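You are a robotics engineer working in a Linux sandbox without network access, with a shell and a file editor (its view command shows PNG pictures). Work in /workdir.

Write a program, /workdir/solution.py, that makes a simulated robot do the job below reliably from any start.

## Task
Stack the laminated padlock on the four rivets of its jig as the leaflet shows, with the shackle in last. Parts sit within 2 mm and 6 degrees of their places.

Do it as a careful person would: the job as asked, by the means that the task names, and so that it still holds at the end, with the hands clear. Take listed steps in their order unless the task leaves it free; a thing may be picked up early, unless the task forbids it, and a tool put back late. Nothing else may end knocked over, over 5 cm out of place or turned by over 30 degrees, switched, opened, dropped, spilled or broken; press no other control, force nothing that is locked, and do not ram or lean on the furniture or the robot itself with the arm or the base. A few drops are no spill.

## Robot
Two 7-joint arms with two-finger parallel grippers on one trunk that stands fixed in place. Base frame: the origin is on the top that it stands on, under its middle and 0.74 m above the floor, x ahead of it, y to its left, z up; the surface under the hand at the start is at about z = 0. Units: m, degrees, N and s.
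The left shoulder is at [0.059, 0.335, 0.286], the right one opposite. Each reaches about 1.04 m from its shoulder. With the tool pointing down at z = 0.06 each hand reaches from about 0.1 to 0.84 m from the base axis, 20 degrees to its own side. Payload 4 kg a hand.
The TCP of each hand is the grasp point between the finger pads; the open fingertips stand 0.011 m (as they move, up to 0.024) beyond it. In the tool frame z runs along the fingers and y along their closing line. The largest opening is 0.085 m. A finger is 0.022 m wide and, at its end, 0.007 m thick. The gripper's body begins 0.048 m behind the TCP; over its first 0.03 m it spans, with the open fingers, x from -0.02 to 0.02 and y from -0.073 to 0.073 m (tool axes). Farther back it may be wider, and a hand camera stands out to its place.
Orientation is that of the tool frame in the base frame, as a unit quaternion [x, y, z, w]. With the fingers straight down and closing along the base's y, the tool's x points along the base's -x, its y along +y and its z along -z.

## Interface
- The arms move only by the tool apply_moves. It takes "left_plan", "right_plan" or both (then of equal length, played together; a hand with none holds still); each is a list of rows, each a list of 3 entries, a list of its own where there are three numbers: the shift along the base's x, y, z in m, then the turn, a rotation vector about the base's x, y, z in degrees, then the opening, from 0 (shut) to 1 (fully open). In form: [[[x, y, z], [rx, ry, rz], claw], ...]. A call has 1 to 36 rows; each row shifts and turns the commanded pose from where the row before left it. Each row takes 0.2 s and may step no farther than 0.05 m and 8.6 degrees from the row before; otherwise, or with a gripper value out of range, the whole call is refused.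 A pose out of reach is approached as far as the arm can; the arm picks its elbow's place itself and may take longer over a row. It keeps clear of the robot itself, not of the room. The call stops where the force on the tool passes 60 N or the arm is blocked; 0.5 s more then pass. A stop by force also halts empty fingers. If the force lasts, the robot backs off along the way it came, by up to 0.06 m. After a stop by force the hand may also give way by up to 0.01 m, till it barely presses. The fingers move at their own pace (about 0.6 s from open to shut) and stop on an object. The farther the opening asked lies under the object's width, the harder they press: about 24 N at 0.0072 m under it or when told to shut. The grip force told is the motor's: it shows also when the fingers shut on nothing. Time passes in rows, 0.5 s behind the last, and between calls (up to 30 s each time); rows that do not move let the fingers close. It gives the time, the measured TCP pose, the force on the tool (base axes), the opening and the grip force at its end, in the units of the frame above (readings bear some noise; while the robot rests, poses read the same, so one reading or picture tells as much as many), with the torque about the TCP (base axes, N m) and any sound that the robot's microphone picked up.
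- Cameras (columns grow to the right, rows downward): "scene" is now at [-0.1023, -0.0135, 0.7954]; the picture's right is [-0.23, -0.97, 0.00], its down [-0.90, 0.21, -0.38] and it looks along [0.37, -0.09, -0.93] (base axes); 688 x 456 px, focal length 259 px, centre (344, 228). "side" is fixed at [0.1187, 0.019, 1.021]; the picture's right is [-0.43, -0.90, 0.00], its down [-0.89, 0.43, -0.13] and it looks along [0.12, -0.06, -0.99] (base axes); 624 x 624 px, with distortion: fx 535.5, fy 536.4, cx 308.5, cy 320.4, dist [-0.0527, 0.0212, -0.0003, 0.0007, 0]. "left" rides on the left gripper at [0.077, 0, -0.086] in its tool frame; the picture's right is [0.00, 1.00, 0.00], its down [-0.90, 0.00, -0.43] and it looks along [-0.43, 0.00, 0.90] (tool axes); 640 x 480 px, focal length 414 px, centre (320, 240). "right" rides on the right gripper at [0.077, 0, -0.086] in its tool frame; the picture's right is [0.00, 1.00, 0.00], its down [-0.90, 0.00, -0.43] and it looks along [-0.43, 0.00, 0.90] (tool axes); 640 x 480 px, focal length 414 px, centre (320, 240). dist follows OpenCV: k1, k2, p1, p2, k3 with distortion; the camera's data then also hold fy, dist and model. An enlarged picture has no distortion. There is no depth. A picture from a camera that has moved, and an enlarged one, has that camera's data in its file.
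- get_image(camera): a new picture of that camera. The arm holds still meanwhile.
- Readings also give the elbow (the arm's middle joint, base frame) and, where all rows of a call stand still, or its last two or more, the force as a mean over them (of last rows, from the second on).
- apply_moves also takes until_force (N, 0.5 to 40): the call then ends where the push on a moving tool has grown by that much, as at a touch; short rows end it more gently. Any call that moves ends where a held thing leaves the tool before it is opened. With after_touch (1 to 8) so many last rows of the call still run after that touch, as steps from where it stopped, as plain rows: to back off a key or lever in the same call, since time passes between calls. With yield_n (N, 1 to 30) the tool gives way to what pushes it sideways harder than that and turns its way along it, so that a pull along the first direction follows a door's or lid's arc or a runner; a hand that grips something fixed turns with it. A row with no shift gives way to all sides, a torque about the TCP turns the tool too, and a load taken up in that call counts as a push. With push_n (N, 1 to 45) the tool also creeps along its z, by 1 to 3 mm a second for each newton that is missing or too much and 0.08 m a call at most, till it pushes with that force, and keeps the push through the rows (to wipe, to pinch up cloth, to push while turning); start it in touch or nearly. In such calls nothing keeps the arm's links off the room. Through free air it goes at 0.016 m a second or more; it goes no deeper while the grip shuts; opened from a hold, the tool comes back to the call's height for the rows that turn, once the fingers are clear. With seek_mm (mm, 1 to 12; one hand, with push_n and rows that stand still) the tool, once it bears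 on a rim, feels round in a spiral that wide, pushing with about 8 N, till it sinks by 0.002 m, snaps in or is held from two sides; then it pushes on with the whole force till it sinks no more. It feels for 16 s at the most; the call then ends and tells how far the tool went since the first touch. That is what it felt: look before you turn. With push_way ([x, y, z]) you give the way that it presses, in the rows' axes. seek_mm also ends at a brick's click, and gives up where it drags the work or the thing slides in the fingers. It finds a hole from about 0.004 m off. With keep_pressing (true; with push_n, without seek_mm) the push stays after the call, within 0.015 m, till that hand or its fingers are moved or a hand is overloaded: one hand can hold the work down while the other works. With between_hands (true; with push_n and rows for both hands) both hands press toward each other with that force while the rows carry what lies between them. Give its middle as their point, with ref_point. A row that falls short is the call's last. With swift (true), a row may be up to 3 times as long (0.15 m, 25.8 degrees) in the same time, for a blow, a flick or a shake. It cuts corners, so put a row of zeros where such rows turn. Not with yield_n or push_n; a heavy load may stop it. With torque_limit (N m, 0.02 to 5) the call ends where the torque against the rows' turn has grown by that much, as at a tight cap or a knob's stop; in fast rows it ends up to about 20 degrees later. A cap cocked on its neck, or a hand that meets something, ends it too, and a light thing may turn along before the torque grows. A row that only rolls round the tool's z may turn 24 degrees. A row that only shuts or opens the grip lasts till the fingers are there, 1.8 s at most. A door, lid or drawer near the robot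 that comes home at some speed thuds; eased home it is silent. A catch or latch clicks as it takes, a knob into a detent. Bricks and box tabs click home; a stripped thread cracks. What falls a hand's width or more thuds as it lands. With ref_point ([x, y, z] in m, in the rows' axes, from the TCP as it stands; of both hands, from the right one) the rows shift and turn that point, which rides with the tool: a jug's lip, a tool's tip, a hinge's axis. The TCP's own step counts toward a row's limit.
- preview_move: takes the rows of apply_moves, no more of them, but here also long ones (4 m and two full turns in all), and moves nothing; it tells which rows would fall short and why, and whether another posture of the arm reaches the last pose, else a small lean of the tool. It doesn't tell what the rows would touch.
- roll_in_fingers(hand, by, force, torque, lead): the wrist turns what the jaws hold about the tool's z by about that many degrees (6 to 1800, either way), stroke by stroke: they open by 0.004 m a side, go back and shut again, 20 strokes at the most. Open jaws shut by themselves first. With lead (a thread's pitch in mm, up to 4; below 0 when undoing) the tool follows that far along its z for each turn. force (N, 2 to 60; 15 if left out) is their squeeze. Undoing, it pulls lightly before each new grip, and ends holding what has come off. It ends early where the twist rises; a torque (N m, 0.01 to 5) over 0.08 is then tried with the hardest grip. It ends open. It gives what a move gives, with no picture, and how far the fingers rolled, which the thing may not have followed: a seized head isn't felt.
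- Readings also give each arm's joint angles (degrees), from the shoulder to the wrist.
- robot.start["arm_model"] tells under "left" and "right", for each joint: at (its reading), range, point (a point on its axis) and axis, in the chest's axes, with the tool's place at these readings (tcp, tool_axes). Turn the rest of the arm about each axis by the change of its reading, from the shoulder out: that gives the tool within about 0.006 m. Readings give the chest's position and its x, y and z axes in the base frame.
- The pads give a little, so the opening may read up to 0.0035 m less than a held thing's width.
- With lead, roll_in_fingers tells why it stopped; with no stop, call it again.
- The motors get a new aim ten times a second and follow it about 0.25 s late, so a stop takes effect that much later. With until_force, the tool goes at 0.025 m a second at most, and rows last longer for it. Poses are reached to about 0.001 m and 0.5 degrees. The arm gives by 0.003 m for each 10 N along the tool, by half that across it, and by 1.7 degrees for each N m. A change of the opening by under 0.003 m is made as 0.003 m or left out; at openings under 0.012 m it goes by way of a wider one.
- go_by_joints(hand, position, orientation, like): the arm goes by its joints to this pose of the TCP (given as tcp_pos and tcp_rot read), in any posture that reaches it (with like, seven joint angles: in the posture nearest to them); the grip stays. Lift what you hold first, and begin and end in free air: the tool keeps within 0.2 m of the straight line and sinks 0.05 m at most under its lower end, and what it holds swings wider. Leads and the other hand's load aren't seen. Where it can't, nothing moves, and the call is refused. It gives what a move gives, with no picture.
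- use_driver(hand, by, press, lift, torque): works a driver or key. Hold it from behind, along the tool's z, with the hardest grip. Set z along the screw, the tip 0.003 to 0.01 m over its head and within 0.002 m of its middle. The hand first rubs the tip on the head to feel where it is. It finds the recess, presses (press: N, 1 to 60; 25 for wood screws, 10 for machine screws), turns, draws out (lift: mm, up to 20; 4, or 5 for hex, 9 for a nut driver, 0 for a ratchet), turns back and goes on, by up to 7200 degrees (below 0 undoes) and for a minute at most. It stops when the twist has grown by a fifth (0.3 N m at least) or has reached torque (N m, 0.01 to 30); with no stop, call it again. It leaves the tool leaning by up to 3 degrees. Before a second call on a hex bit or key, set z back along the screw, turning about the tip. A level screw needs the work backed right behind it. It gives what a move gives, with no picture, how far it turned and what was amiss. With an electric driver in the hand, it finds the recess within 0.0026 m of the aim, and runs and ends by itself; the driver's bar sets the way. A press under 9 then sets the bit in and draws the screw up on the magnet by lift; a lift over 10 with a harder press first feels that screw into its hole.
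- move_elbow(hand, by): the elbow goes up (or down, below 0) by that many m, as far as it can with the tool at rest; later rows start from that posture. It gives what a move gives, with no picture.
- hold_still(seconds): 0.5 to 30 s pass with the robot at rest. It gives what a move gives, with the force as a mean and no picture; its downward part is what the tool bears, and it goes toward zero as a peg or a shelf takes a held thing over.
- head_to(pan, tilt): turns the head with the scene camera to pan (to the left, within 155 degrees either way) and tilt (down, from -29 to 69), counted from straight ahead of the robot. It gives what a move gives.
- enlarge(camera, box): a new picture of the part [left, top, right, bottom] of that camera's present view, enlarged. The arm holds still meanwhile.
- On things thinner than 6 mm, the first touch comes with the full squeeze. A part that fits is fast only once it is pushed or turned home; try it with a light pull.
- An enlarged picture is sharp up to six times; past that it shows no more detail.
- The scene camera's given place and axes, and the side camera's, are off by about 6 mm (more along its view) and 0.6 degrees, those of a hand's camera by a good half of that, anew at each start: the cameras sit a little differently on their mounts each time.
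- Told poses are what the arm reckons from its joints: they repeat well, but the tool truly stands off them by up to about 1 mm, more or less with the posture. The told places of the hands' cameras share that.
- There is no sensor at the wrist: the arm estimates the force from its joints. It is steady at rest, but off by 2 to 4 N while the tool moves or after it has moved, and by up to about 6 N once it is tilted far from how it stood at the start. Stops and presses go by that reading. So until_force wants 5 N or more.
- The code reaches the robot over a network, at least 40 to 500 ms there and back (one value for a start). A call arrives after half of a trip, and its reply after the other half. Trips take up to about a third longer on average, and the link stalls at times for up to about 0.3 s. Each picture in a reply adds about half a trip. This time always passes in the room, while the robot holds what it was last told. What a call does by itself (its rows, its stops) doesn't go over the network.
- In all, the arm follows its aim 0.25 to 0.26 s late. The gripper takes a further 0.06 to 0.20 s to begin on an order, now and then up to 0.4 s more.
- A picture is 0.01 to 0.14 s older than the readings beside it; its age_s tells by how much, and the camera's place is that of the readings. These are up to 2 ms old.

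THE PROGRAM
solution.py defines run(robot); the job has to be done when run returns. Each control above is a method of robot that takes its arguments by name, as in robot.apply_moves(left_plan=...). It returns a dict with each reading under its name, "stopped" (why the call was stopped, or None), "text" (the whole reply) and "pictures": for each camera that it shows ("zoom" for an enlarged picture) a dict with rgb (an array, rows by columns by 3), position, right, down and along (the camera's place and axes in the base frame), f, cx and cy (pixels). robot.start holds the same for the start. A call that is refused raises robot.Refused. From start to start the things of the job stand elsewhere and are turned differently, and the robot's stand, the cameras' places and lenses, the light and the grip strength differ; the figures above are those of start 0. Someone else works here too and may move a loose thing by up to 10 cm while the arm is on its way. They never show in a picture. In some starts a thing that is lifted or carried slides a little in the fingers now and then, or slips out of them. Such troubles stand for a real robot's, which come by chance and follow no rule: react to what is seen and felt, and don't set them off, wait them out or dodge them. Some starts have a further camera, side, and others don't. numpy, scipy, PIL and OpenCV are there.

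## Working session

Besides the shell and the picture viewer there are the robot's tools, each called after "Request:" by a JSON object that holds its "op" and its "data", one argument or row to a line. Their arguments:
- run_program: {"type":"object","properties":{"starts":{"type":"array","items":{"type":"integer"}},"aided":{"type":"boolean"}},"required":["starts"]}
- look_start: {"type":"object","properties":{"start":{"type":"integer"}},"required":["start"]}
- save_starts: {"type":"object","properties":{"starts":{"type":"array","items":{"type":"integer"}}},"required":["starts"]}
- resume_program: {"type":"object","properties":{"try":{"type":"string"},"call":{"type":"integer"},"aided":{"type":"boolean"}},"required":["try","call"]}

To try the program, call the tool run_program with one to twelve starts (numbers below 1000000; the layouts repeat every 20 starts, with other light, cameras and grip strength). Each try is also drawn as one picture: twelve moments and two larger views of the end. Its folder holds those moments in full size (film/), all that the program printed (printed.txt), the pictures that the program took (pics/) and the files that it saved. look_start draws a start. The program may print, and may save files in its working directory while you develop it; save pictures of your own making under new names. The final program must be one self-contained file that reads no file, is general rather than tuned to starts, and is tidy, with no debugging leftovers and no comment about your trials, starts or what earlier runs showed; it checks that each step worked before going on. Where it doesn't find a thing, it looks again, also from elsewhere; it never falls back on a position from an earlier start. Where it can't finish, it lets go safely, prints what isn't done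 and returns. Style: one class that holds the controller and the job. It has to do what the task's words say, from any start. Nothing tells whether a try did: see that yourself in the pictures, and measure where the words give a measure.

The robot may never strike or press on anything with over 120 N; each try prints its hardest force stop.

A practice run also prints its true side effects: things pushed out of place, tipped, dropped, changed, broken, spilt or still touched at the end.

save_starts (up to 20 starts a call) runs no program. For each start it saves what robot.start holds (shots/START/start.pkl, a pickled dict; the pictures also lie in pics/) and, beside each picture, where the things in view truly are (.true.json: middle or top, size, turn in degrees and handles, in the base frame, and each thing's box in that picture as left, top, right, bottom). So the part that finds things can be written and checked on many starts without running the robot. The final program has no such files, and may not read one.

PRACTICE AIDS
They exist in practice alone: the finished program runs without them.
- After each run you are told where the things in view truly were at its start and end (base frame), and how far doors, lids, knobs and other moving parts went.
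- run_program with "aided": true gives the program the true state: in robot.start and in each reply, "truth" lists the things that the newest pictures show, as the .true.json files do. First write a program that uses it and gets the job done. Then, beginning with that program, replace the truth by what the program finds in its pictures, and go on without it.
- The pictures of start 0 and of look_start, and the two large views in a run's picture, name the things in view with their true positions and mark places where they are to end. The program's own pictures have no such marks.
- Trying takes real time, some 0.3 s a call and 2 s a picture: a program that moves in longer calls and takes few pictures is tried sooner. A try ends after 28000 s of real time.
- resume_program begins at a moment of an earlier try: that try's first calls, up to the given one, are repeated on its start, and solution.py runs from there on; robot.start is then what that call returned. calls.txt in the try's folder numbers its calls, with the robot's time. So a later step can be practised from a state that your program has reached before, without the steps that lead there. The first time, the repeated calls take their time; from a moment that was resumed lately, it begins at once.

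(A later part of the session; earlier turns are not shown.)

View /workdir/pics/side_0.png

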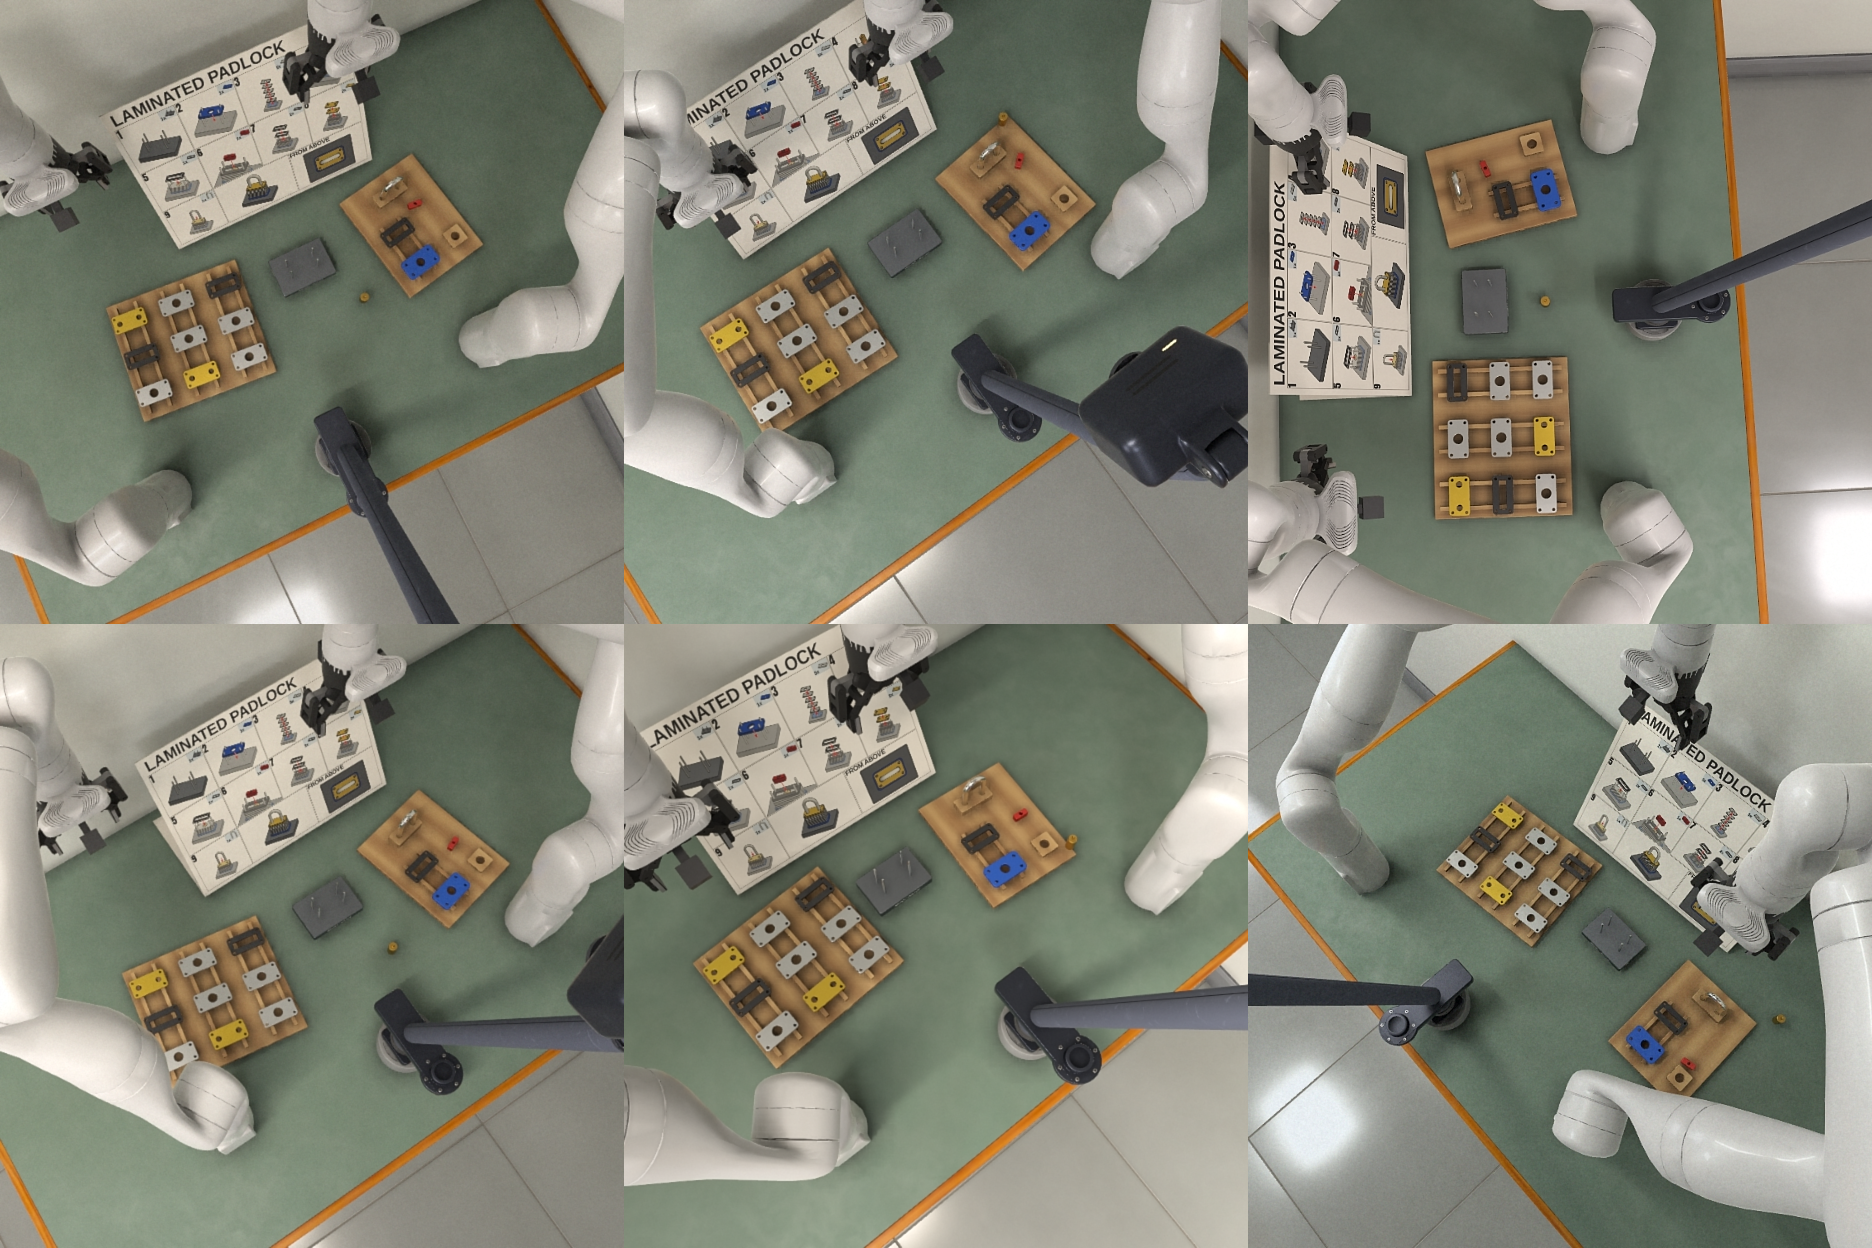

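View /workdir/pics/side_3.png

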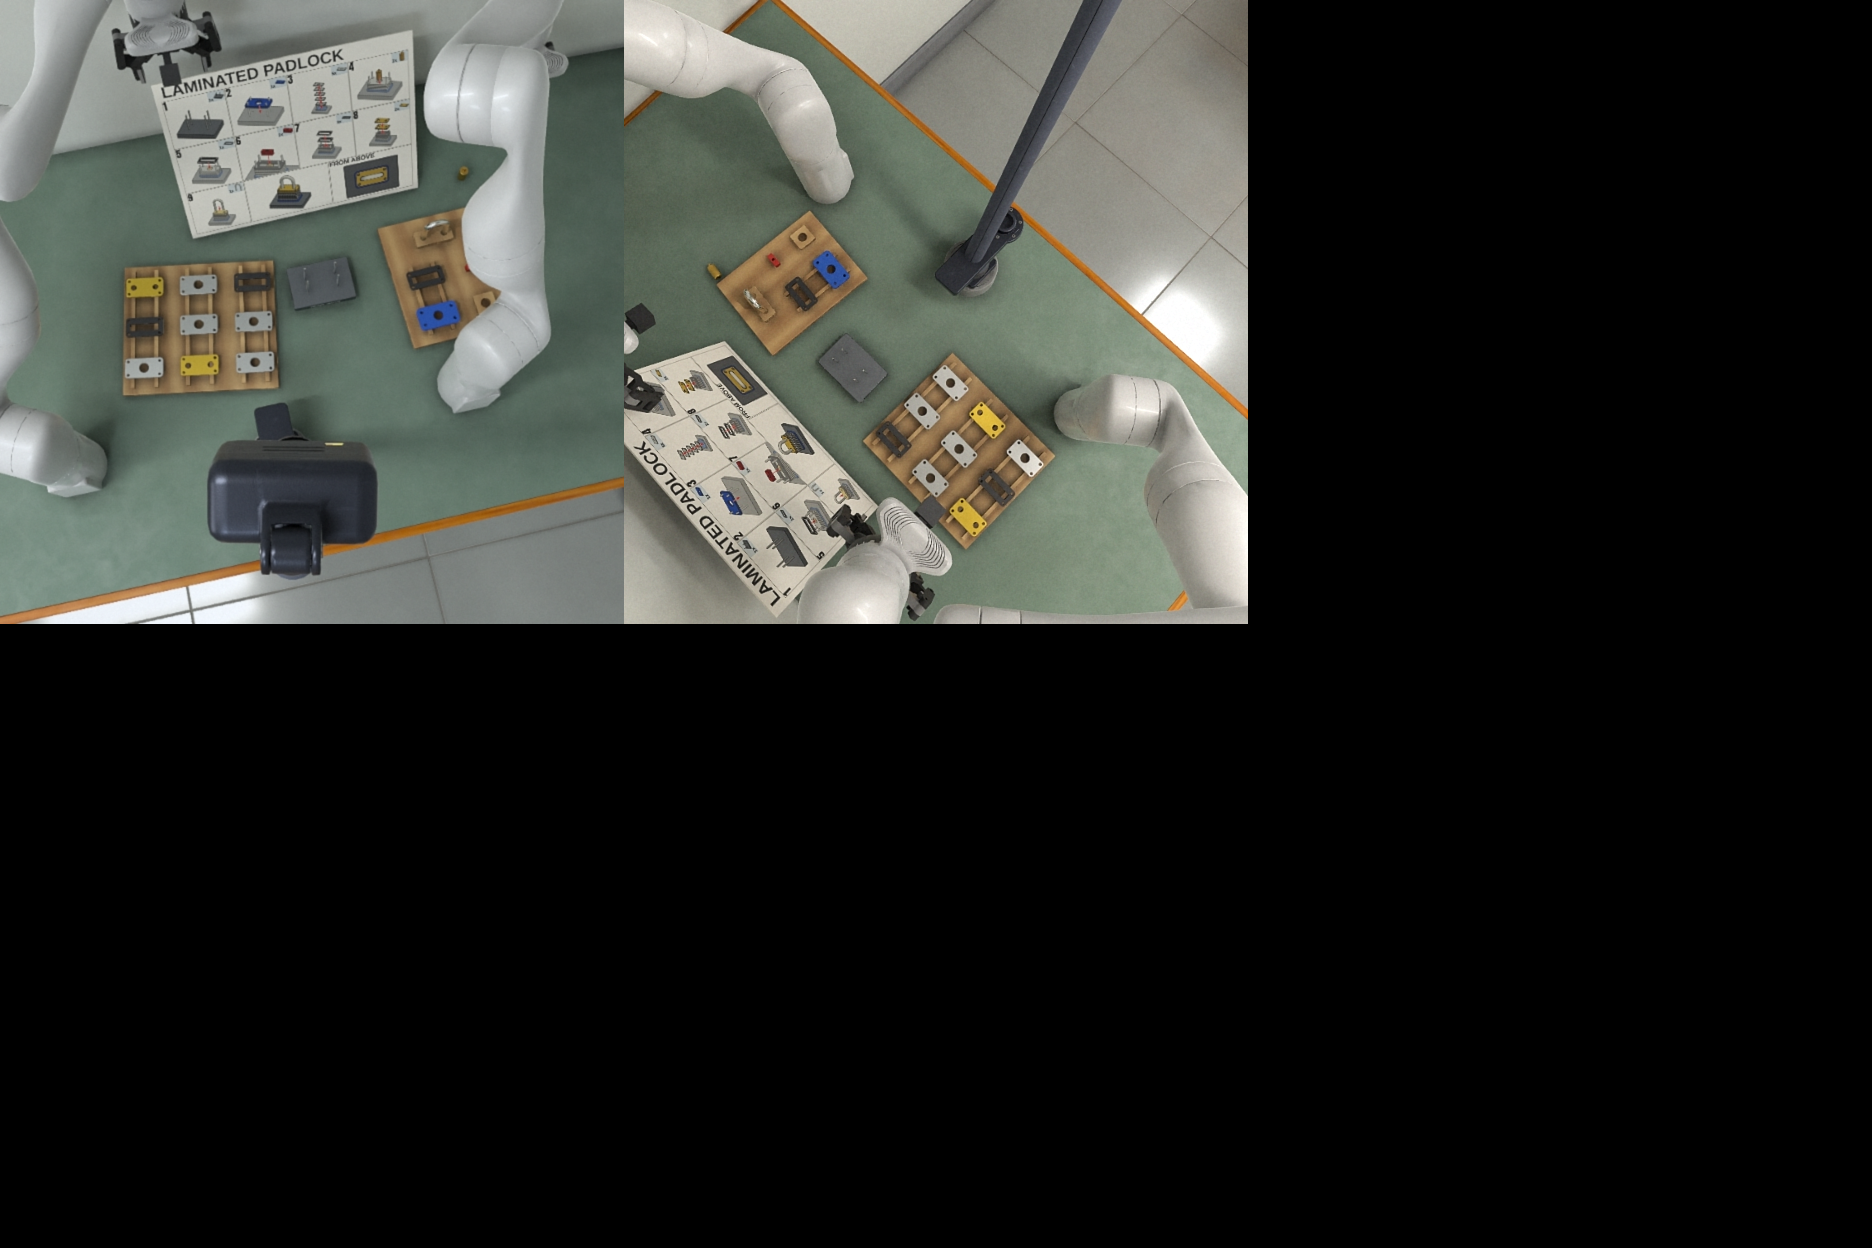

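```bash
cd /workdir; python3 -c "
import cv2,numpy as np,pickle
ims=[cv2.imread(f'shots/{s}/pics/000_scene.png') for s in range(20)]
print([i.shape for i in ims])
for s in range(20):
    st=pickle.load(open(f'shots/{s}/start.pkl','rb'))
    p=st['pictures']
    print(s,[ (k,np.round(v['position'],3).tolist(),np.round(v['along'],2).tolist(),v['f'],v['rgb'].shape[:2], 'dist' in v) for k,v in p.items() if k in ('scene','side')], p['left']['f'],p['right']['f'], p['left']['rgb'].shape)
sub=[cv2.resize(i,(624,414)) for i in ims[:9]]
cv2.imwrite('pics/scene_0.png',np.vstack([np.hstack(sub[:3]),np.hstack(sub[3:6]),np.hstack(sub[6:9])]))
"
```

```text
[(456, 688, 3), (456, 688, 3), (456, 688, 3), (456, 688, 3), (456, 688, 3), (456, 688, 3), (456, 688, 3), (456, 688, 3), (456, 688, 3), (456, 688, 3), (456, 688, 3), (456, 688, 3), (456, 688, 3), (456, 688, 3), (456, 688, 3), (456, 688, 3), (456, 688, 3), (456, 688, 3), (456, 688, 3), (456, 688, 3)]
0 [('scene', [-0.102, -0.014, 0.795], [0.37, -0.09, -0.93], 259.2, (456, 688), False), ('side', [0.119, 0.019, 1.021], [0.12, -0.06, -0.99], 535.5, (624, 624), True)] 414.5 414.5 (480, 640, 3)
1 [('scene', [-0.208, -0.377, 0.842], [0.4, 0.47, -0.79], 537.3, (456, 688), False), ('side', [-0.06, 0.148, 1.364], [0.15, -0.1, -0.98], 797.7, (624, 624), True)] 414.5 414.5 (480, 640, 3)
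2 [('scene', [-0.127, 0.402, 0.846], [0.44, -0.34, -0.83], 445.8, (456, 688), False), ('side', [0.174, 0.176, 1.356], [-0.01, -0.12, -0.99], 797.7, (624, 624), True)] 414.5 414.5 (480, 640, 3)
3 [('scene', [-0.152, -0.321, 0.873], [0.44, 0.36, -0.82], 413.0, (456, 688), False), ('side', [-0.123, 0.28, 1.312], [0.26, -0.18, -0.95], 758.1, (624, 624), True)] 414.5 414.5 (480, 640, 3)
4 [('scene', [0.291, 0.757, 0.604], [-0.0, -0.8, -0.6], 537.8, (456, 688), False), ('side', [-0.048, 0.233, 0.943], [0.26, -0.2, -0.95], 598.4, (624, 624), True)] 414.5 414.5 (480, 640, 3)
5 [('scene', [-0.041, 0.337, 0.898], [0.26, -0.47, -0.84], 493.0, (456, 688), False), ('side', [0.047, -0.275, 1.038], [0.19, 0.2, -0.96], 539.9, (624, 624), True)] 414.5 414.5 (480, 640, 3)
6 [('scene', [-0.139, -0.334, 0.839], [0.42, 0.43, -0.8], 585.4, (456, 688), False), ('side', [0.108, -0.047, 1.375], [0.08, 0.07, -0.99], 759.8, (624, 624), True)] 414.5 414.5 (480, 640, 3)
7 [('scene', [0.399, 0.954, 0.826], [-0.1, -0.79, -0.6], 626.4, (456, 688), False), ('side', [0.081, -0.035, 1.023], [0.12, 0.03, -0.99], 549.3, (624, 624), True)] 414.5 414.5 (480, 640, 3)
8 [('scene', [-0.02, 0.439, 0.893], [0.27, -0.4, -0.88], 472.3, (456, 688), False), ('side', [0.346, -0.011, 1.042], [-0.18, 0.05, -0.98], 646.5, (624, 624), True)] 414.5 414.5 (480, 640, 3)
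9 [('scene', [-0.122, -0.381, 0.855], [0.33, 0.47, -0.82], 505.7, (456, 688), False), ('side', [0.282, 0.206, 1.013], [-0.18, -0.17, -0.97], 575.2, (624, 624), True)] 414.5 414.5 (480, 640, 3)
10 [('scene', [0.455, 0.61, 0.76], [-0.26, -0.62, -0.74], 516.3, (456, 688), False), ('side', [-0.068, 0.02, 1.051], [0.29, -0.03, -0.96], 582.9, (624, 624), True)] 414.5 414.5 (480, 640, 3)
11 [('scene', [0.362, 1.014, 0.81], [-0.19, -0.79, -0.58], 626.4, (456, 688), False), ('side', [-0.002, 0.004, 0.997], [0.22, 0.06, -0.97], 563.7, (624, 624), True)] 414.5 414.5 (480, 640, 3)
12 [('scene', [0.229, 0.721, 0.654], [-0.05, -0.75, -0.66], 515.2, (456, 688), False), ('side', [-0.006, -0.038, 1.001], [0.2, 0.12, -0.97], 509.4, (624, 624), True)] 414.5 414.5 (480, 640, 3)
13 [('scene', [-0.228, -0.301, 0.857], [0.43, 0.39, -0.81], 564.4, (456, 688), False), ('side', [-0.012, 0.281, 0.967], [0.19, -0.27, -0.94], 511.2, (624, 624), True)] 414.5 414.5 (480, 640, 3)
14 [('scene', [-0.136, -0.348, 0.867], [0.48, 0.34, -0.81], 437.2, (456, 688), False), ('side', [0.346, 0.023, 1.031], [-0.19, 0.01, -0.98], 725.3, (624, 624), True)] 414.5 414.5 (480, 640, 3)
15 [('scene', [0.395, 0.964, 0.957], [-0.15, -0.73, -0.66], 626.4, (456, 688), False), ('side', [-0.115, -0.035, 1.401], [0.28, 0.02, -0.96], 797.7, (624, 624), True)] 414.5 414.5 (480, 640, 3)
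16 [('scene', [-0.161, 0.402, 0.817], [0.47, -0.36, -0.8], 480.4, (456, 688), False), ('side', [-0.128, -0.008, 1.319], [0.28, 0.04, -0.96], 797.7, (624, 624), True)] 414.5 414.5 (480, 640, 3)
17 [('scene', [0.377, -0.597, 0.73], [-0.07, 0.68, -0.73], 483.1, (456, 688), False), ('side', [0.052, 0.158, 0.951], [0.19, -0.2, -0.96], 562.0, (624, 624), True)] 414.5 414.5 (480, 640, 3)
18 [('scene', [-0.19, 0.319, 0.814], [0.43, -0.47, -0.77], 475.3, (456, 688), False), ('side', [-0.17, -0.01, 1.332], [0.28, -0.06, -0.96], 797.7, (624, 624), True)] 414.5 414.5 (480, 640, 3)
19 [('scene', [-0.141, -0.397, 0.898], [0.44, 0.39, -0.81], 538.1, (456, 688), False), ('side', [0.256, 0.151, 1.05], [-0.13, -0.12, -0.98], 562.8, (624, 624), True)] 414.5 414.5 (480, 640, 3)
```

```bash
cd /workdir; cat > solution.py <<'EOF'
import numpy as np, pickle
from scipy.spatial.transform import Rotation as R
def run(robot):
    st=robot.start
    p=st['pictures']['side']
    print(st['truth'] if 'truth' in st else None)
    r=robot.enlarge(camera='side',box=[100,20,380,260])
    print(r['text']); print({k:{a:(b.shape if hasattr(b,'shape') and b.ndim>1 else b) for a,b in v.items()} for k,v in r['pictures'].items()})
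    def goto(hand,pos,rot,claw=1.0):
        nonlocal st
        p0=np.array(st[hand+'_tcp_pos']); r0=R.from_quat(st[hand+'_tcp_rot'])
        d=np.array(pos)-p0; rv=np.degrees((rot*r0.inv()).as_rotvec())
        n=int(max(np.linalg.norm(d)/0.04,np.linalg.norm(rv)/8,1))+1
        st=robot.apply_moves(**{hand+'_plan':[[list(d/n),list(rv/n),claw]]*n})
        print(st['text'], list(st['pictures']))
    down=R.from_quat([0,1,0,0])
    # move the right hand back and tilt to face the leaflet
    goto('right',[0.33,-0.09,0.30],down)
    goto('right',[0.36,-0.09,0.28],R.from_euler('y',-25,degrees=True)*down)
    r=robot.get_image(camera='right')
    for box in ([0,0,320,240],[320,0,640,240],[0,150,320,390],[320,150,640,390]):
        robot.enlarge(camera='right',box=box)
EOF
```

```text
(no output)
```

Request:
{"op": "run_program", "data": {
  "starts": [0],
  "aided": true
}}

```text
start 0: the program ran to its end; ended at 4 s after 8 calls; force stops 0; side effects: none; picture: runs/002_start0/film.png
truly, at the start (base frame, m): blue bumper middle [0.244, -0.286, 0.021], turned -80.0 degrees; silver body plate middle [0.223, 0.083, 0.019], turned -95.0 degrees; silver body plate middle [0.375, 0.165, 0.019], turned -95.0 degrees; silver body plate middle [0.239, 0.271, 0.019], turned -95.0 degrees; silver body plate middle [0.295, 0.077, 0.019], turned -95.0 degrees; silver body plate middle [0.303, 0.171, 0.019], turned -95.0 degrees; black window plate middle [0.367, 0.071, 0.019], turned -95.0 degrees; black window plate middle [0.311, 0.265, 0.019], turned -95.0 degrees; black window plate middle [0.315, -0.274, 0.019], turned -80.0 degrees; gold top plate middle [0.231, 0.177, 0.019], turned -95.0 degrees; gold top plate middle [0.383, 0.258, 0.019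], turned -95.0 degrees; brass lock core middle [0.229, -0.159, 0.017], turned 17.0 degrees; red locking bar middle [0.351, -0.331, 0.015], turned 85.0 degrees; loose shackle middle [0.392, -0.297, 0.045], turned -80.0 degrees; laminated padlock leaflet middle [0.569, -0.091, 0.133], turned -90.0 degrees; plate board middle [0.303, 0.171, 0.009], turned -95.0 degrees
truly, at the end (base frame, m): blue bumper middle [0.244, -0.286, 0.021], turned -80.0 degrees; silver body plate middle [0.223, 0.083, 0.019], turned -95.0 degrees; silver body plate middle [0.375, 0.165, 0.019], turned -95.0 degrees; silver body plate middle [0.239, 0.271, 0.019], turned -95.0 degrees; silver body plate middle [0.295, 0.077, 0.019], turned -95.0 degrees; silver body plate middle [0.303, 0.171, 0.019], turned -95.0 degrees; black window plate middle [0.367, 0.071, 0.019], turned -95.0 degrees; black window plate middle [0.311, 0.265, 0.019], turned -95.0 degrees; black window plate middle [0.315, -0.274, 0.019], turned -80.0 degrees; gold top plate middle [0.231, 0.177, 0.019], turned -95.0 degrees; gold top plate middle [0.383, 0.258, 0.019], turned -95.0 degrees; brass lock core middle [0.229, -0.159, 0.017], turned 17.0 degrees; red locking bar middle [0.351, -0.331, 0.015], turned 85.0 degrees; loose shackle middle [0.392, -0.297, 0.045], turned -80.0 degrees; rivet jig middle [0.335, -0.08, 0.034], turned -90.0 degrees; laminated padlock leaflet middle [0.569, -0.091, 0.133], turned -90.0 degrees
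}, {'name': 'red locking bar', 'centre': [0.351, -0.331, 0.015], 'size': [0.027, 0.011, 0.012], 'yaw': 85.0, 'tilt': 0, 'foot_top_z': [0.009, 0.021]}, {'name': 'loose shackle', 'centre': [0.392, -0.297, 0.045], 'size': [0.05, 0.01, 0.073], 'yaw': -80.0, 'tilt': 0, 'foot_top_z': [0.009, 0.082]}, {'name': 'laminated padlock leaflet', 'centre': [0.569, -0.091, 0.133], 'size': [0.42, 0.193, 0.265], 'yaw': -90.0, 'tilt': 0, 'foot_top_z': [0.0, 0.265]}, {'name': 'plate board', 'centre': [0.303, 0.171, 0.009], 'size': [0.264, 0.23, 0.017], 'yaw': -95.0, 'tilt': 0, 'foot_top_z': [0.0, 0.017]}]
2.19 times; it has an f, cx and cy of its own
{'zoom': {'position': array([0.1187, 0.019 , 1.021 ]), 'right': array([-0.4335, -0.9012,  0.    ]), 'down': array([-0.893 ,  0.4296, -0.1342]), 'along': array([ 0.1209, -0.0582, -0.991 ]), 'f': 1170.4, 'cx': 465.6, 'cy': 712.4, 'age_s': 0.081, 'rgb': (624, 624, 3)}}
clock: 2.0
left_tcp_pos: [0.5381, 0.204, 0.2435]
left_tcp_rot: [0.0, 1.0, 0.0, 0.001]
left_ft_force: [0.0, -0.4, 0.1]
left_ft_torque: [0.06, 0.02, 0.02]
left_opening: 0.0851
left_grip_force: 0.1
left_joint angles: [-12.6, 36.1, -48.1, 80.1, 27.0, 75.5, 143.3]
left_elbow: [0.297, 0.3911, 0.6289]
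right_tcp_pos: [0.3297, -0.0904, 0.3]
right_tcp_rot: [0.0, 1.0, 0.0, 0.002]
right_ft_force: [-0.7, -1.6, 2.0]
right_ft_torque: [0.26, -0.24, -0.05]
right_opening: 0.0851
right_grip_force: 0.0
right_joint angles: [-9.8, 19.2, -67.9, 97.6, 18.5, 75.6, 118.3]
right_elbow: [0.189, -0.3618, 0.6851]
right joints allow a turn about the tool's z of: [310.0, -100.0]
chest position: [0.0, -0.0001, 0.2859]
chest axes: [[1.0, 0.0, 0.0], [0.0, 1.0, 0.0], [0.0, 0.0, 1.0]]
head pan, tilt: [-13.1, 67.9] []
clock: 3.4
left_tcp_pos: [0.5382, 0.2039, 0.2435]
left_tcp_rot: [0.0, 1.0, 0.0, 0.0]
left_ft_force: [0.1, -0.3, 0.1]
left_ft_torque: [0.04, 0.04, 0.02]
left_opening: 0.0851
left_grip_force: 0.1
left_joint angles: [-12.6, 36.1, -48.1, 80.1, 27.0, 75.5, 143.3]
left_elbow: [0.2971, 0.391, 0.6281]
right_tcp_pos: [0.3607, -0.0896, 0.2798]
right_tcp_rot: [0.001, 0.977, -0.003, 0.212]
right_ft_force: [-3.0, -0.8, 1.1]
right_ft_torque: [-0.07, -0.7, -0.14]
right_opening: 0.0851
right_grip_force: 0.1
right_joint angles: [-3.9, 8.4, -64.2, 113.5, 35.6, 55.3, 101.8]
right_elbow: [0.1151, -0.3429, 0.7029]
right joints allow a turn about the tool's z of: [280.0, -110.0]
chest position: [0.0, -0.0001, 0.2859]
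chest axes: [[1.0, 0.0, 0.0], [0.0, 1.0, 0.0], [0.0, 0.0, 1.0]]
head pan, tilt: [-13.1, 67.9] []
```

```bash
cd /workdir; ls runs/002_start0 runs/002_start0/pics; cat runs/002_start0/calls.txt
```

```text
runs/002_start0:
calls.txt
film
film.png
pics
printed.txt
solution.py

runs/002_start0/pics:
000_left.json
000_left.png
000_right.json
000_right.png
000_scene.json
000_scene.png
000_side.json
000_side.png
001_zoom.json
001_zoom.png
004_right.json
004_right.png
005_zoom.json
005_zoom.png
006_zoom.json
006_zoom.png
007_zoom.json
007_zoom.png
008_zoom.json
008_zoom.png
1 0.1 s enlarge
2 2.0 s apply_moves
3 3.4 s apply_moves
4 3.4 s get_image
5 3.5 s enlarge
6 3.6 s enlarge
7 3.7 s enlarge
8 3.8 s enlarge
```

View /workdir/runs/002_start0/pics/001_zoom.png

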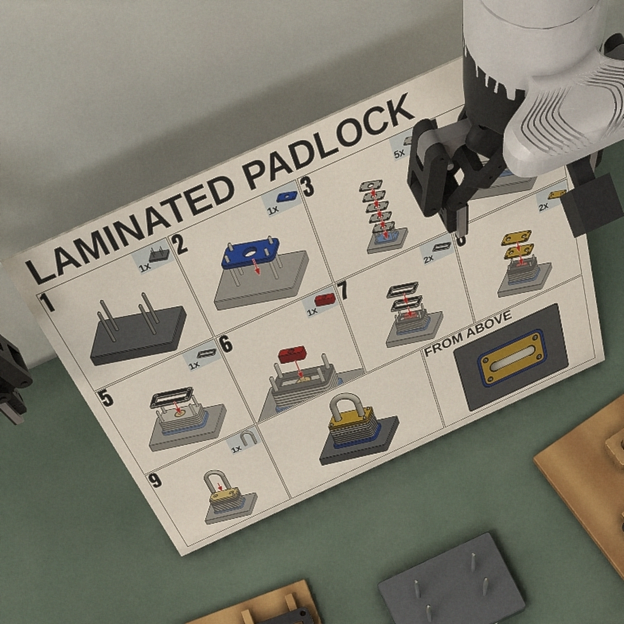

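View /workdir/runs/002_start0/pics/004_right.png

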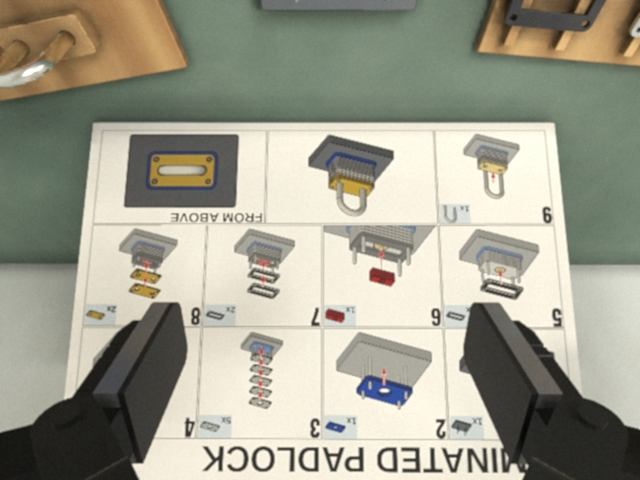

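```bash
cd /workdir; cat > explib.py <<'EOF'
import numpy as np, pickle, cv2
from scipy.spatial.transform import Rotation as R
DOWN=R.from_quat([0,1,0,0])
class X:
    def __init__(s,robot):
        s.robot=robot; s.st=robot.start
    def goto(s,hand,pos,rot=DOWN,claw=1.0,show=False,**kw):
        p0=np.array(s.st[hand+'_tcp_pos']); r0=R.from_quat(s.st[hand+'_tcp_rot'])
        d=np.array(pos)-p0; rv=np.degrees((rot*r0.inv()).as_rotvec())
        n=int(max(np.linalg.norm(d)/0.04,np.linalg.norm(rv)/8,1))+1
        s.st=s.robot.apply_moves(**{hand+'_plan':[[list(d/n),list(rv/n),claw]]*n},**kw)
        print(hand,s.st[hand+'_tcp_pos'],s.st[hand+'_tcp_rot'],s.st[hand+'_ft_force'],s.st[hand+'_opening'],s.st['stopped'])
        if show: print(s.st['text'])
    def zoom_at(s,cam,P,size,name=None):
        p=s.robot.get_image(camera=cam)['pictures'][cam]
        d=np.array(P)-p['position']; z=d@p['along']
        u=p['cx']+p['f']*(d@p['right'])/z; v=p['cy']+p['f']*(d@p['down'])/z
        h=size/2*p['f']/z
        r=s.robot.enlarge(camera=cam,box=[int(u-h),int(v-.75*h),int(u+h),int(v+.75*h)])
        if name: cv2.imwrite(name+'.png',r['pictures']['zoom']['rgb'][:,:,::-1])
        return r
EOF
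cat explib.py > solution.py; cat >> solution.py <<'EOF'
def run(robot):
    x=X(robot)
    x.goto('right',[0.33,-0.09,0.30])
    x.goto('right',[0.36,-0.09,0.32],R.from_euler('y',-35,degrees=True)*DOWN)
    p=robot.get_image(camera='right')
    for j,(t,b) in enumerate([(60,160),(140,240),(220,320)]):
        for i in range(4):
            l=85+i*118
            robot.enlarge(camera='right',box=[l-8,t,l+126,b])
EOF
```

```text
(no output)
```

Request:
{"op": "run_program", "data": {
  "starts": [0]
}}

```text
start 0: the program ran to its end; ended at 5 s after 15 calls; force stops 0; side effects: none; picture: runs/003_start0/film.png
truly, at the start (base frame, m): blue bumper middle [0.244, -0.286, 0.021], turned -80.0 degrees; silver body plate middle [0.223, 0.083, 0.019], turned -95.0 degrees; silver body plate middle [0.375, 0.165, 0.019], turned -95.0 degrees; silver body plate middle [0.239, 0.271, 0.019], turned -95.0 degrees; silver body plate middle [0.295, 0.077, 0.019], turned -95.0 degrees; silver body plate middle [0.303, 0.171, 0.019], turned -95.0 degrees; black window plate middle [0.367, 0.071, 0.019], turned -95.0 degrees; black window plate middle [0.311, 0.265, 0.019], turned -95.0 degrees; black window plate middle [0.315, -0.274, 0.019], turned -80.0 degrees; gold top plate middle [0.231, 0.177, 0.019], turned -95.0 degrees; gold top plate middle [0.383, 0.258, 0.019], turned -95.0 degrees; brass lock core middle [0.229, -0.159, 0.017], turned 17.0 degrees; red locking bar middle [0.351, -0.331, 0.015], turned 85.0 degrees; loose shackle middle [0.392, -0.297, 0.045], turned -80.0 degrees; laminated padlock leaflet middle [0.569, -0.091, 0.133], turned -90.0 degrees; plate board middle [0.303, 0.171, 0.009], turned -95.0 degrees
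truly, at the end (base frame, m): blue bumper middle [0.244, -0.286, 0.021], turned -80.0 degrees; silver body plate middle [0.223, 0.083, 0.019], turned -95.0 degrees; silver body plate middle [0.375, 0.165, 0.019], turned -95.0 degrees; silver body plate middle [0.239, 0.271, 0.019], turned -95.0 degrees; silver body plate middle [0.295, 0.077, 0.019], turned -95.0 degrees; silver body plate middle [0.303, 0.171, 0.019], turned -95.0 degrees; black window plate middle [0.367, 0.071, 0.019], turned -95.0 degrees; black window plate middle [0.311, 0.265, 0.019], turned -95.0 degrees; black window plate middle [0.315, -0.274, 0.019], turned -80.0 degrees; gold top plate middle [0.231, 0.177, 0.019], turned -95.0 degrees; gold top plate middle [0.383, 0.258, 0.019], turned -95.0 degrees; brass lock core middle [0.229, -0.159, 0.017], turned 17.0 degrees; red locking bar middle [0.351, -0.331, 0.015], turned 85.0 degrees; loose shackle middle [0.392, -0.297, 0.045], turned -80.0 degrees; laminated padlock leaflet middle [0.569, -0.091, 0.133], turned -90.0 degrees; rivet jig middle [0.335, -0.08, 0.034], turned -90.0 degrees
right [0.3311, -0.0908, 0.2998] [0.0, 1.0, 0.001, 0.001] [-1.9, -1.2, 1.3] 0.0851 None
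right [0.3603, -0.0893, 0.3205] [-0.001, 0.954, 0.0, 0.301] [-1.7, 1.2, -0.5] 0.0851 None
```

```bash
cd /workdir; python3 -c "
import cv2,numpy as np,glob
fs=sorted(glob.glob('runs/003_start0/pics/*zoom.png'))
ims=[cv2.resize(cv2.imread(f),(480,360))[::-1,::-1] for f in fs][::-1]
cv2.imwrite('pics/leaf.png',np.vstack([np.hstack(ims[i*4:i*4+4]) for i in range(3)]))
"
```

```text
(no output)
```

View /workdir/pics/leaf.png

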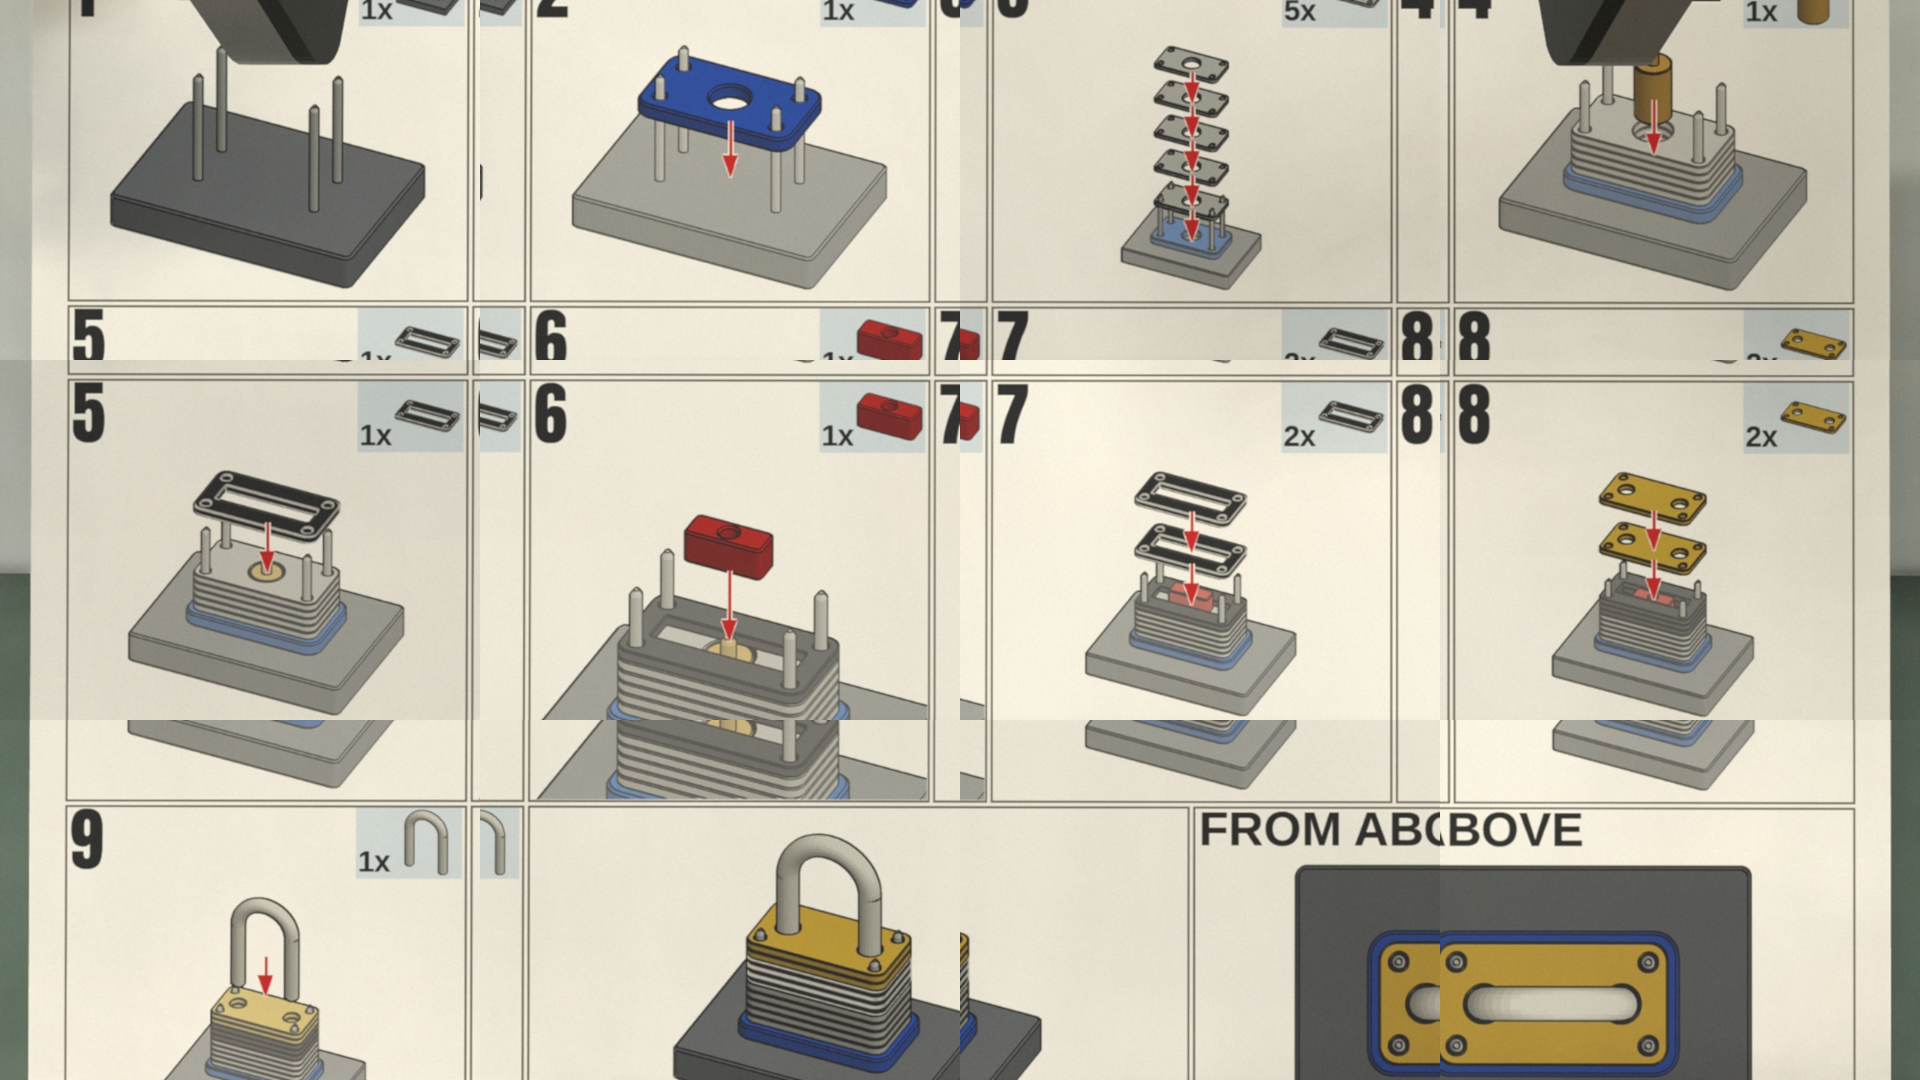

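```bash
cd /workdir; cat explib.py > solution.py; cat >> solution.py <<'EOF'
def run(robot):
    x=X(robot)
    TOP=R.from_euler('y',25.6,degrees=True)*DOWN   # camera straight down
    def cam_to(hand,C,rot):
        tcp=np.array(C)-rot.apply([0.077,0,-0.086])
        x.goto(hand,tcp,rot)
    x.goto('right',[0.36,-0.15,0.30])
    cam_to('right',[0.335,-0.08,0.24],TOP)
    x.zoom_at('right',[0.335,-0.08,0.04],0.14,'jig_top')
    cam_to('right',[0.229,-0.159,0.20],TOP)
    x.zoom_at('right',[0.229,-0.159,0.03],0.05,'core_top')
    cam_to('right',[0.244,-0.286,0.20],TOP)
    x.zoom_at('right',[0.244,-0.286,0.02],0.1,'bumper_top')
    cam_to('right',[0.315,-0.274,0.22],TOP)
    x.zoom_at('right',[0.315,-0.274,0.02],0.1,'window_top')
    cam_to('right',[0.351,-0.331,0.22],TOP)
    x.zoom_at('right',[0.351,-0.331,0.02],0.05,'bar_top')
    cam_to('right',[0.392,-0.297,0.24],TOP)
    x.zoom_at('right',[0.392,-0.297,0.05],0.1,'sh_top')
    SIDE=R.from_euler('y',-30,degrees=True)*DOWN
    cam_to('right',[0.22,-0.297,0.20],SIDE)
    x.zoom_at('right',[0.392,-0.297,0.045],0.12,'sh_side')
    x.zoom_at('right',[0.351,-0.331,0.015],0.06,'bar_side')
    cam_to('right',[0.17,-0.1,0.20],SIDE)
    x.zoom_at('right',[0.335,-0.08,0.04],0.13,'jig_side')
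    cam_to('right',[0.15,-0.159,0.17],DOWN)
    x.zoom_at('right',[0.229,-0.159,0.02],0.06,'core_side')
    x.goto('left',[0.36,0.2,0.28])
    cam_to('left',[0.303,0.171,0.20],TOP)
    x.zoom_at('left',[0.303,0.171,0.02],0.09,'silver_top')
    cam_to('left',[0.231,0.177,0.20],TOP)
    x.zoom_at('left',[0.231,0.177,0.02],0.09,'gold_top')
    cam_to('left',[0.23,0.171,0.16],DOWN)
    x.zoom_at('left',[0.303,0.171,0.02],0.12,'silver_side')
EOF
```

```text
(no output)
```

Request:
{"op": "run_program", "data": {
  "starts": [0],
  "aided": true
}}

```text
start 0: the program crashed; ended at 14 s after 27 calls; force stops 0; side effects: none; picture: runs/004_start0/film.png
truly, at the start (base frame, m): blue bumper middle [0.244, -0.286, 0.021], turned -80.0 degrees; silver body plate middle [0.223, 0.083, 0.019], turned -95.0 degrees; silver body plate middle [0.375, 0.165, 0.019], turned -95.0 degrees; silver body plate middle [0.239, 0.271, 0.019], turned -95.0 degrees; silver body plate middle [0.295, 0.077, 0.019], turned -95.0 degrees; silver body plate middle [0.303, 0.171, 0.019], turned -95.0 degrees; black window plate middle [0.367, 0.071, 0.019], turned -95.0 degrees; black window plate middle [0.311, 0.265, 0.019], turned -95.0 degrees; black window plate middle [0.315, -0.274, 0.019], turned -80.0 degrees; gold top plate middle [0.231, 0.177, 0.019], turned -95.0 degrees; gold top plate middle [0.383, 0.258, 0.019], turned -95.0 degrees; brass lock core middle [0.229, -0.159, 0.017], turned 17.0 degrees; red locking bar middle [0.351, -0.331, 0.015], turned 85.0 degrees; loose shackle middle [0.392, -0.297, 0.045], turned -80.0 degrees; laminated padlock leaflet middle [0.569, -0.091, 0.133], turned -90.0 degrees; plate board middle [0.303, 0.171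, 0.009], turned -95.0 degrees
truly, at the end (base frame, m): blue bumper middle [0.244, -0.286, 0.021], turned -80.0 degrees; silver body plate middle [0.223, 0.083, 0.019], turned -95.0 degrees; silver body plate middle [0.375, 0.165, 0.019], turned -95.0 degrees; silver body plate middle [0.239, 0.271, 0.019], turned -95.0 degrees; silver body plate middle [0.295, 0.077, 0.019], turned -95.0 degrees; silver body plate middle [0.303, 0.171, 0.019], turned -95.0 degrees; black window plate middle [0.367, 0.071, 0.019], turned -95.0 degrees; black window plate middle [0.311, 0.265, 0.019], turned -95.0 degrees; black window plate middle [0.315, -0.274, 0.019], turned -80.0 degrees; gold top plate middle [0.231, 0.177, 0.019], turned -95.0 degrees; gold top plate middle [0.383, 0.258, 0.019], turned -95.0 degrees; brass lock core middle [0.229, -0.159, 0.017], turned 17.0 degrees; red locking bar middle [0.351, -0.331, 0.015], turned 85.0 degrees; loose shackle middle [0.392, -0.297, 0.045], turned -80.0 degrees; padlock parts board middle [0.321, -0.309, 0.012], turned -80.0 degrees; rivet jig middle [0.335, -0.08, 0.034], turned -90.0 degrees
right [0.3598, -0.1508, 0.2997] [0.001, 1.0, -0.001, 0.003] [0.9, -0.1, 1.2] 0.0851 None
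right [0.3679, -0.0791, 0.1294] [-0.001, 0.974, 0.0, -0.225] [0.1, 0.8, 1.9] 0.0851 None
right [0.2608, -0.1597, 0.0893] [-0.001, 0.975, 0.001, -0.223] [0.4, 2.3, 1.4] 0.0851 None
right [0.2763, -0.2858, 0.0891] [0.0, 0.976, 0.0, -0.22] [0.4, 0.9, 3.5] 0.0851 None
right [0.3469, -0.2739, 0.1091] [0.0, 0.975, -0.001, -0.221] [-1.2, 0.0, 2.0] 0.0851 None
right [0.3836, -0.3321, 0.1091] [0.0, 0.975, 0.001, -0.222] [-1.4, 0.0, 1.0] 0.0851 None
right [0.425, -0.2959, 0.1295] [0.001, 0.975, 0.001, -0.222] [-0.5, -1.0, 2.5] 0.0851 None
right [0.3431, -0.2971, 0.1593] [0.002, 0.982, 0.0, 0.191] [-1.0, -0.4, 0.1] 0.0851 None
right [0.3379, -0.2741, 0.161] [0.002, 0.981, -0.001, 0.195] [-2.8, -1.9, 0.6] 0.0851 None
Traceback (most recent call last):
  File "solution.py", line 46, in run
    x.zoom_at('right',[0.335,-0.08,0.04],0.13,'jig_side')
    ~~~~~~~~~^^^^^^^^^^^^^^^^^^^^^^^^^^^^^^^^^^^^^^^^^^^^
  File "solution.py", line 19, in zoom_at
    r=s.robot.enlarge(camera=cam,box=[int(u-h),int(v-.75*h),int(u+h),int(v+.75*h)])
Refused: 888 is not a number from 0 to 640
```

```bash
cd /workdir; ls runs/004_start0; cat > mont.py <<'EOF'
import cv2,numpy as np,sys
def mont(fs,out,cols=3,w=640,h=480):
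    ims=[cv2.resize(cv2.imread(f) if isinstance(f,str) else f,(w,h),interpolation=cv2.INTER_AREA) for f in fs]
    while len(ims)%cols: ims.append(np.zeros((h,w,3),np.uint8))
    cv2.imwrite(out,np.vstack([np.hstack(ims[i:i+cols]) for i in range(0,len(ims),cols)]))
if __name__=='__main__':
    mont(sys.argv[4:],sys.argv[1],int(sys.argv[2]),int(sys.argv[3]),int(sys.argv[3])*3//4)
EOF
d=runs/004_start0; python3 mont.py pics/m.png 3 600 $d/{jig_top,core_top,bumper_top,window_top,bar_top,sh_top,sh_side,bar_side}.png $d/pics/003_right.png
```

```text
bar_side.png
bar_top.png
bumper_top.png
calls.txt
core_top.png
film
film.png
jig_top.png
pics
printed.txt
sh_side.png
sh_top.png
solution.py
window_top.png
```

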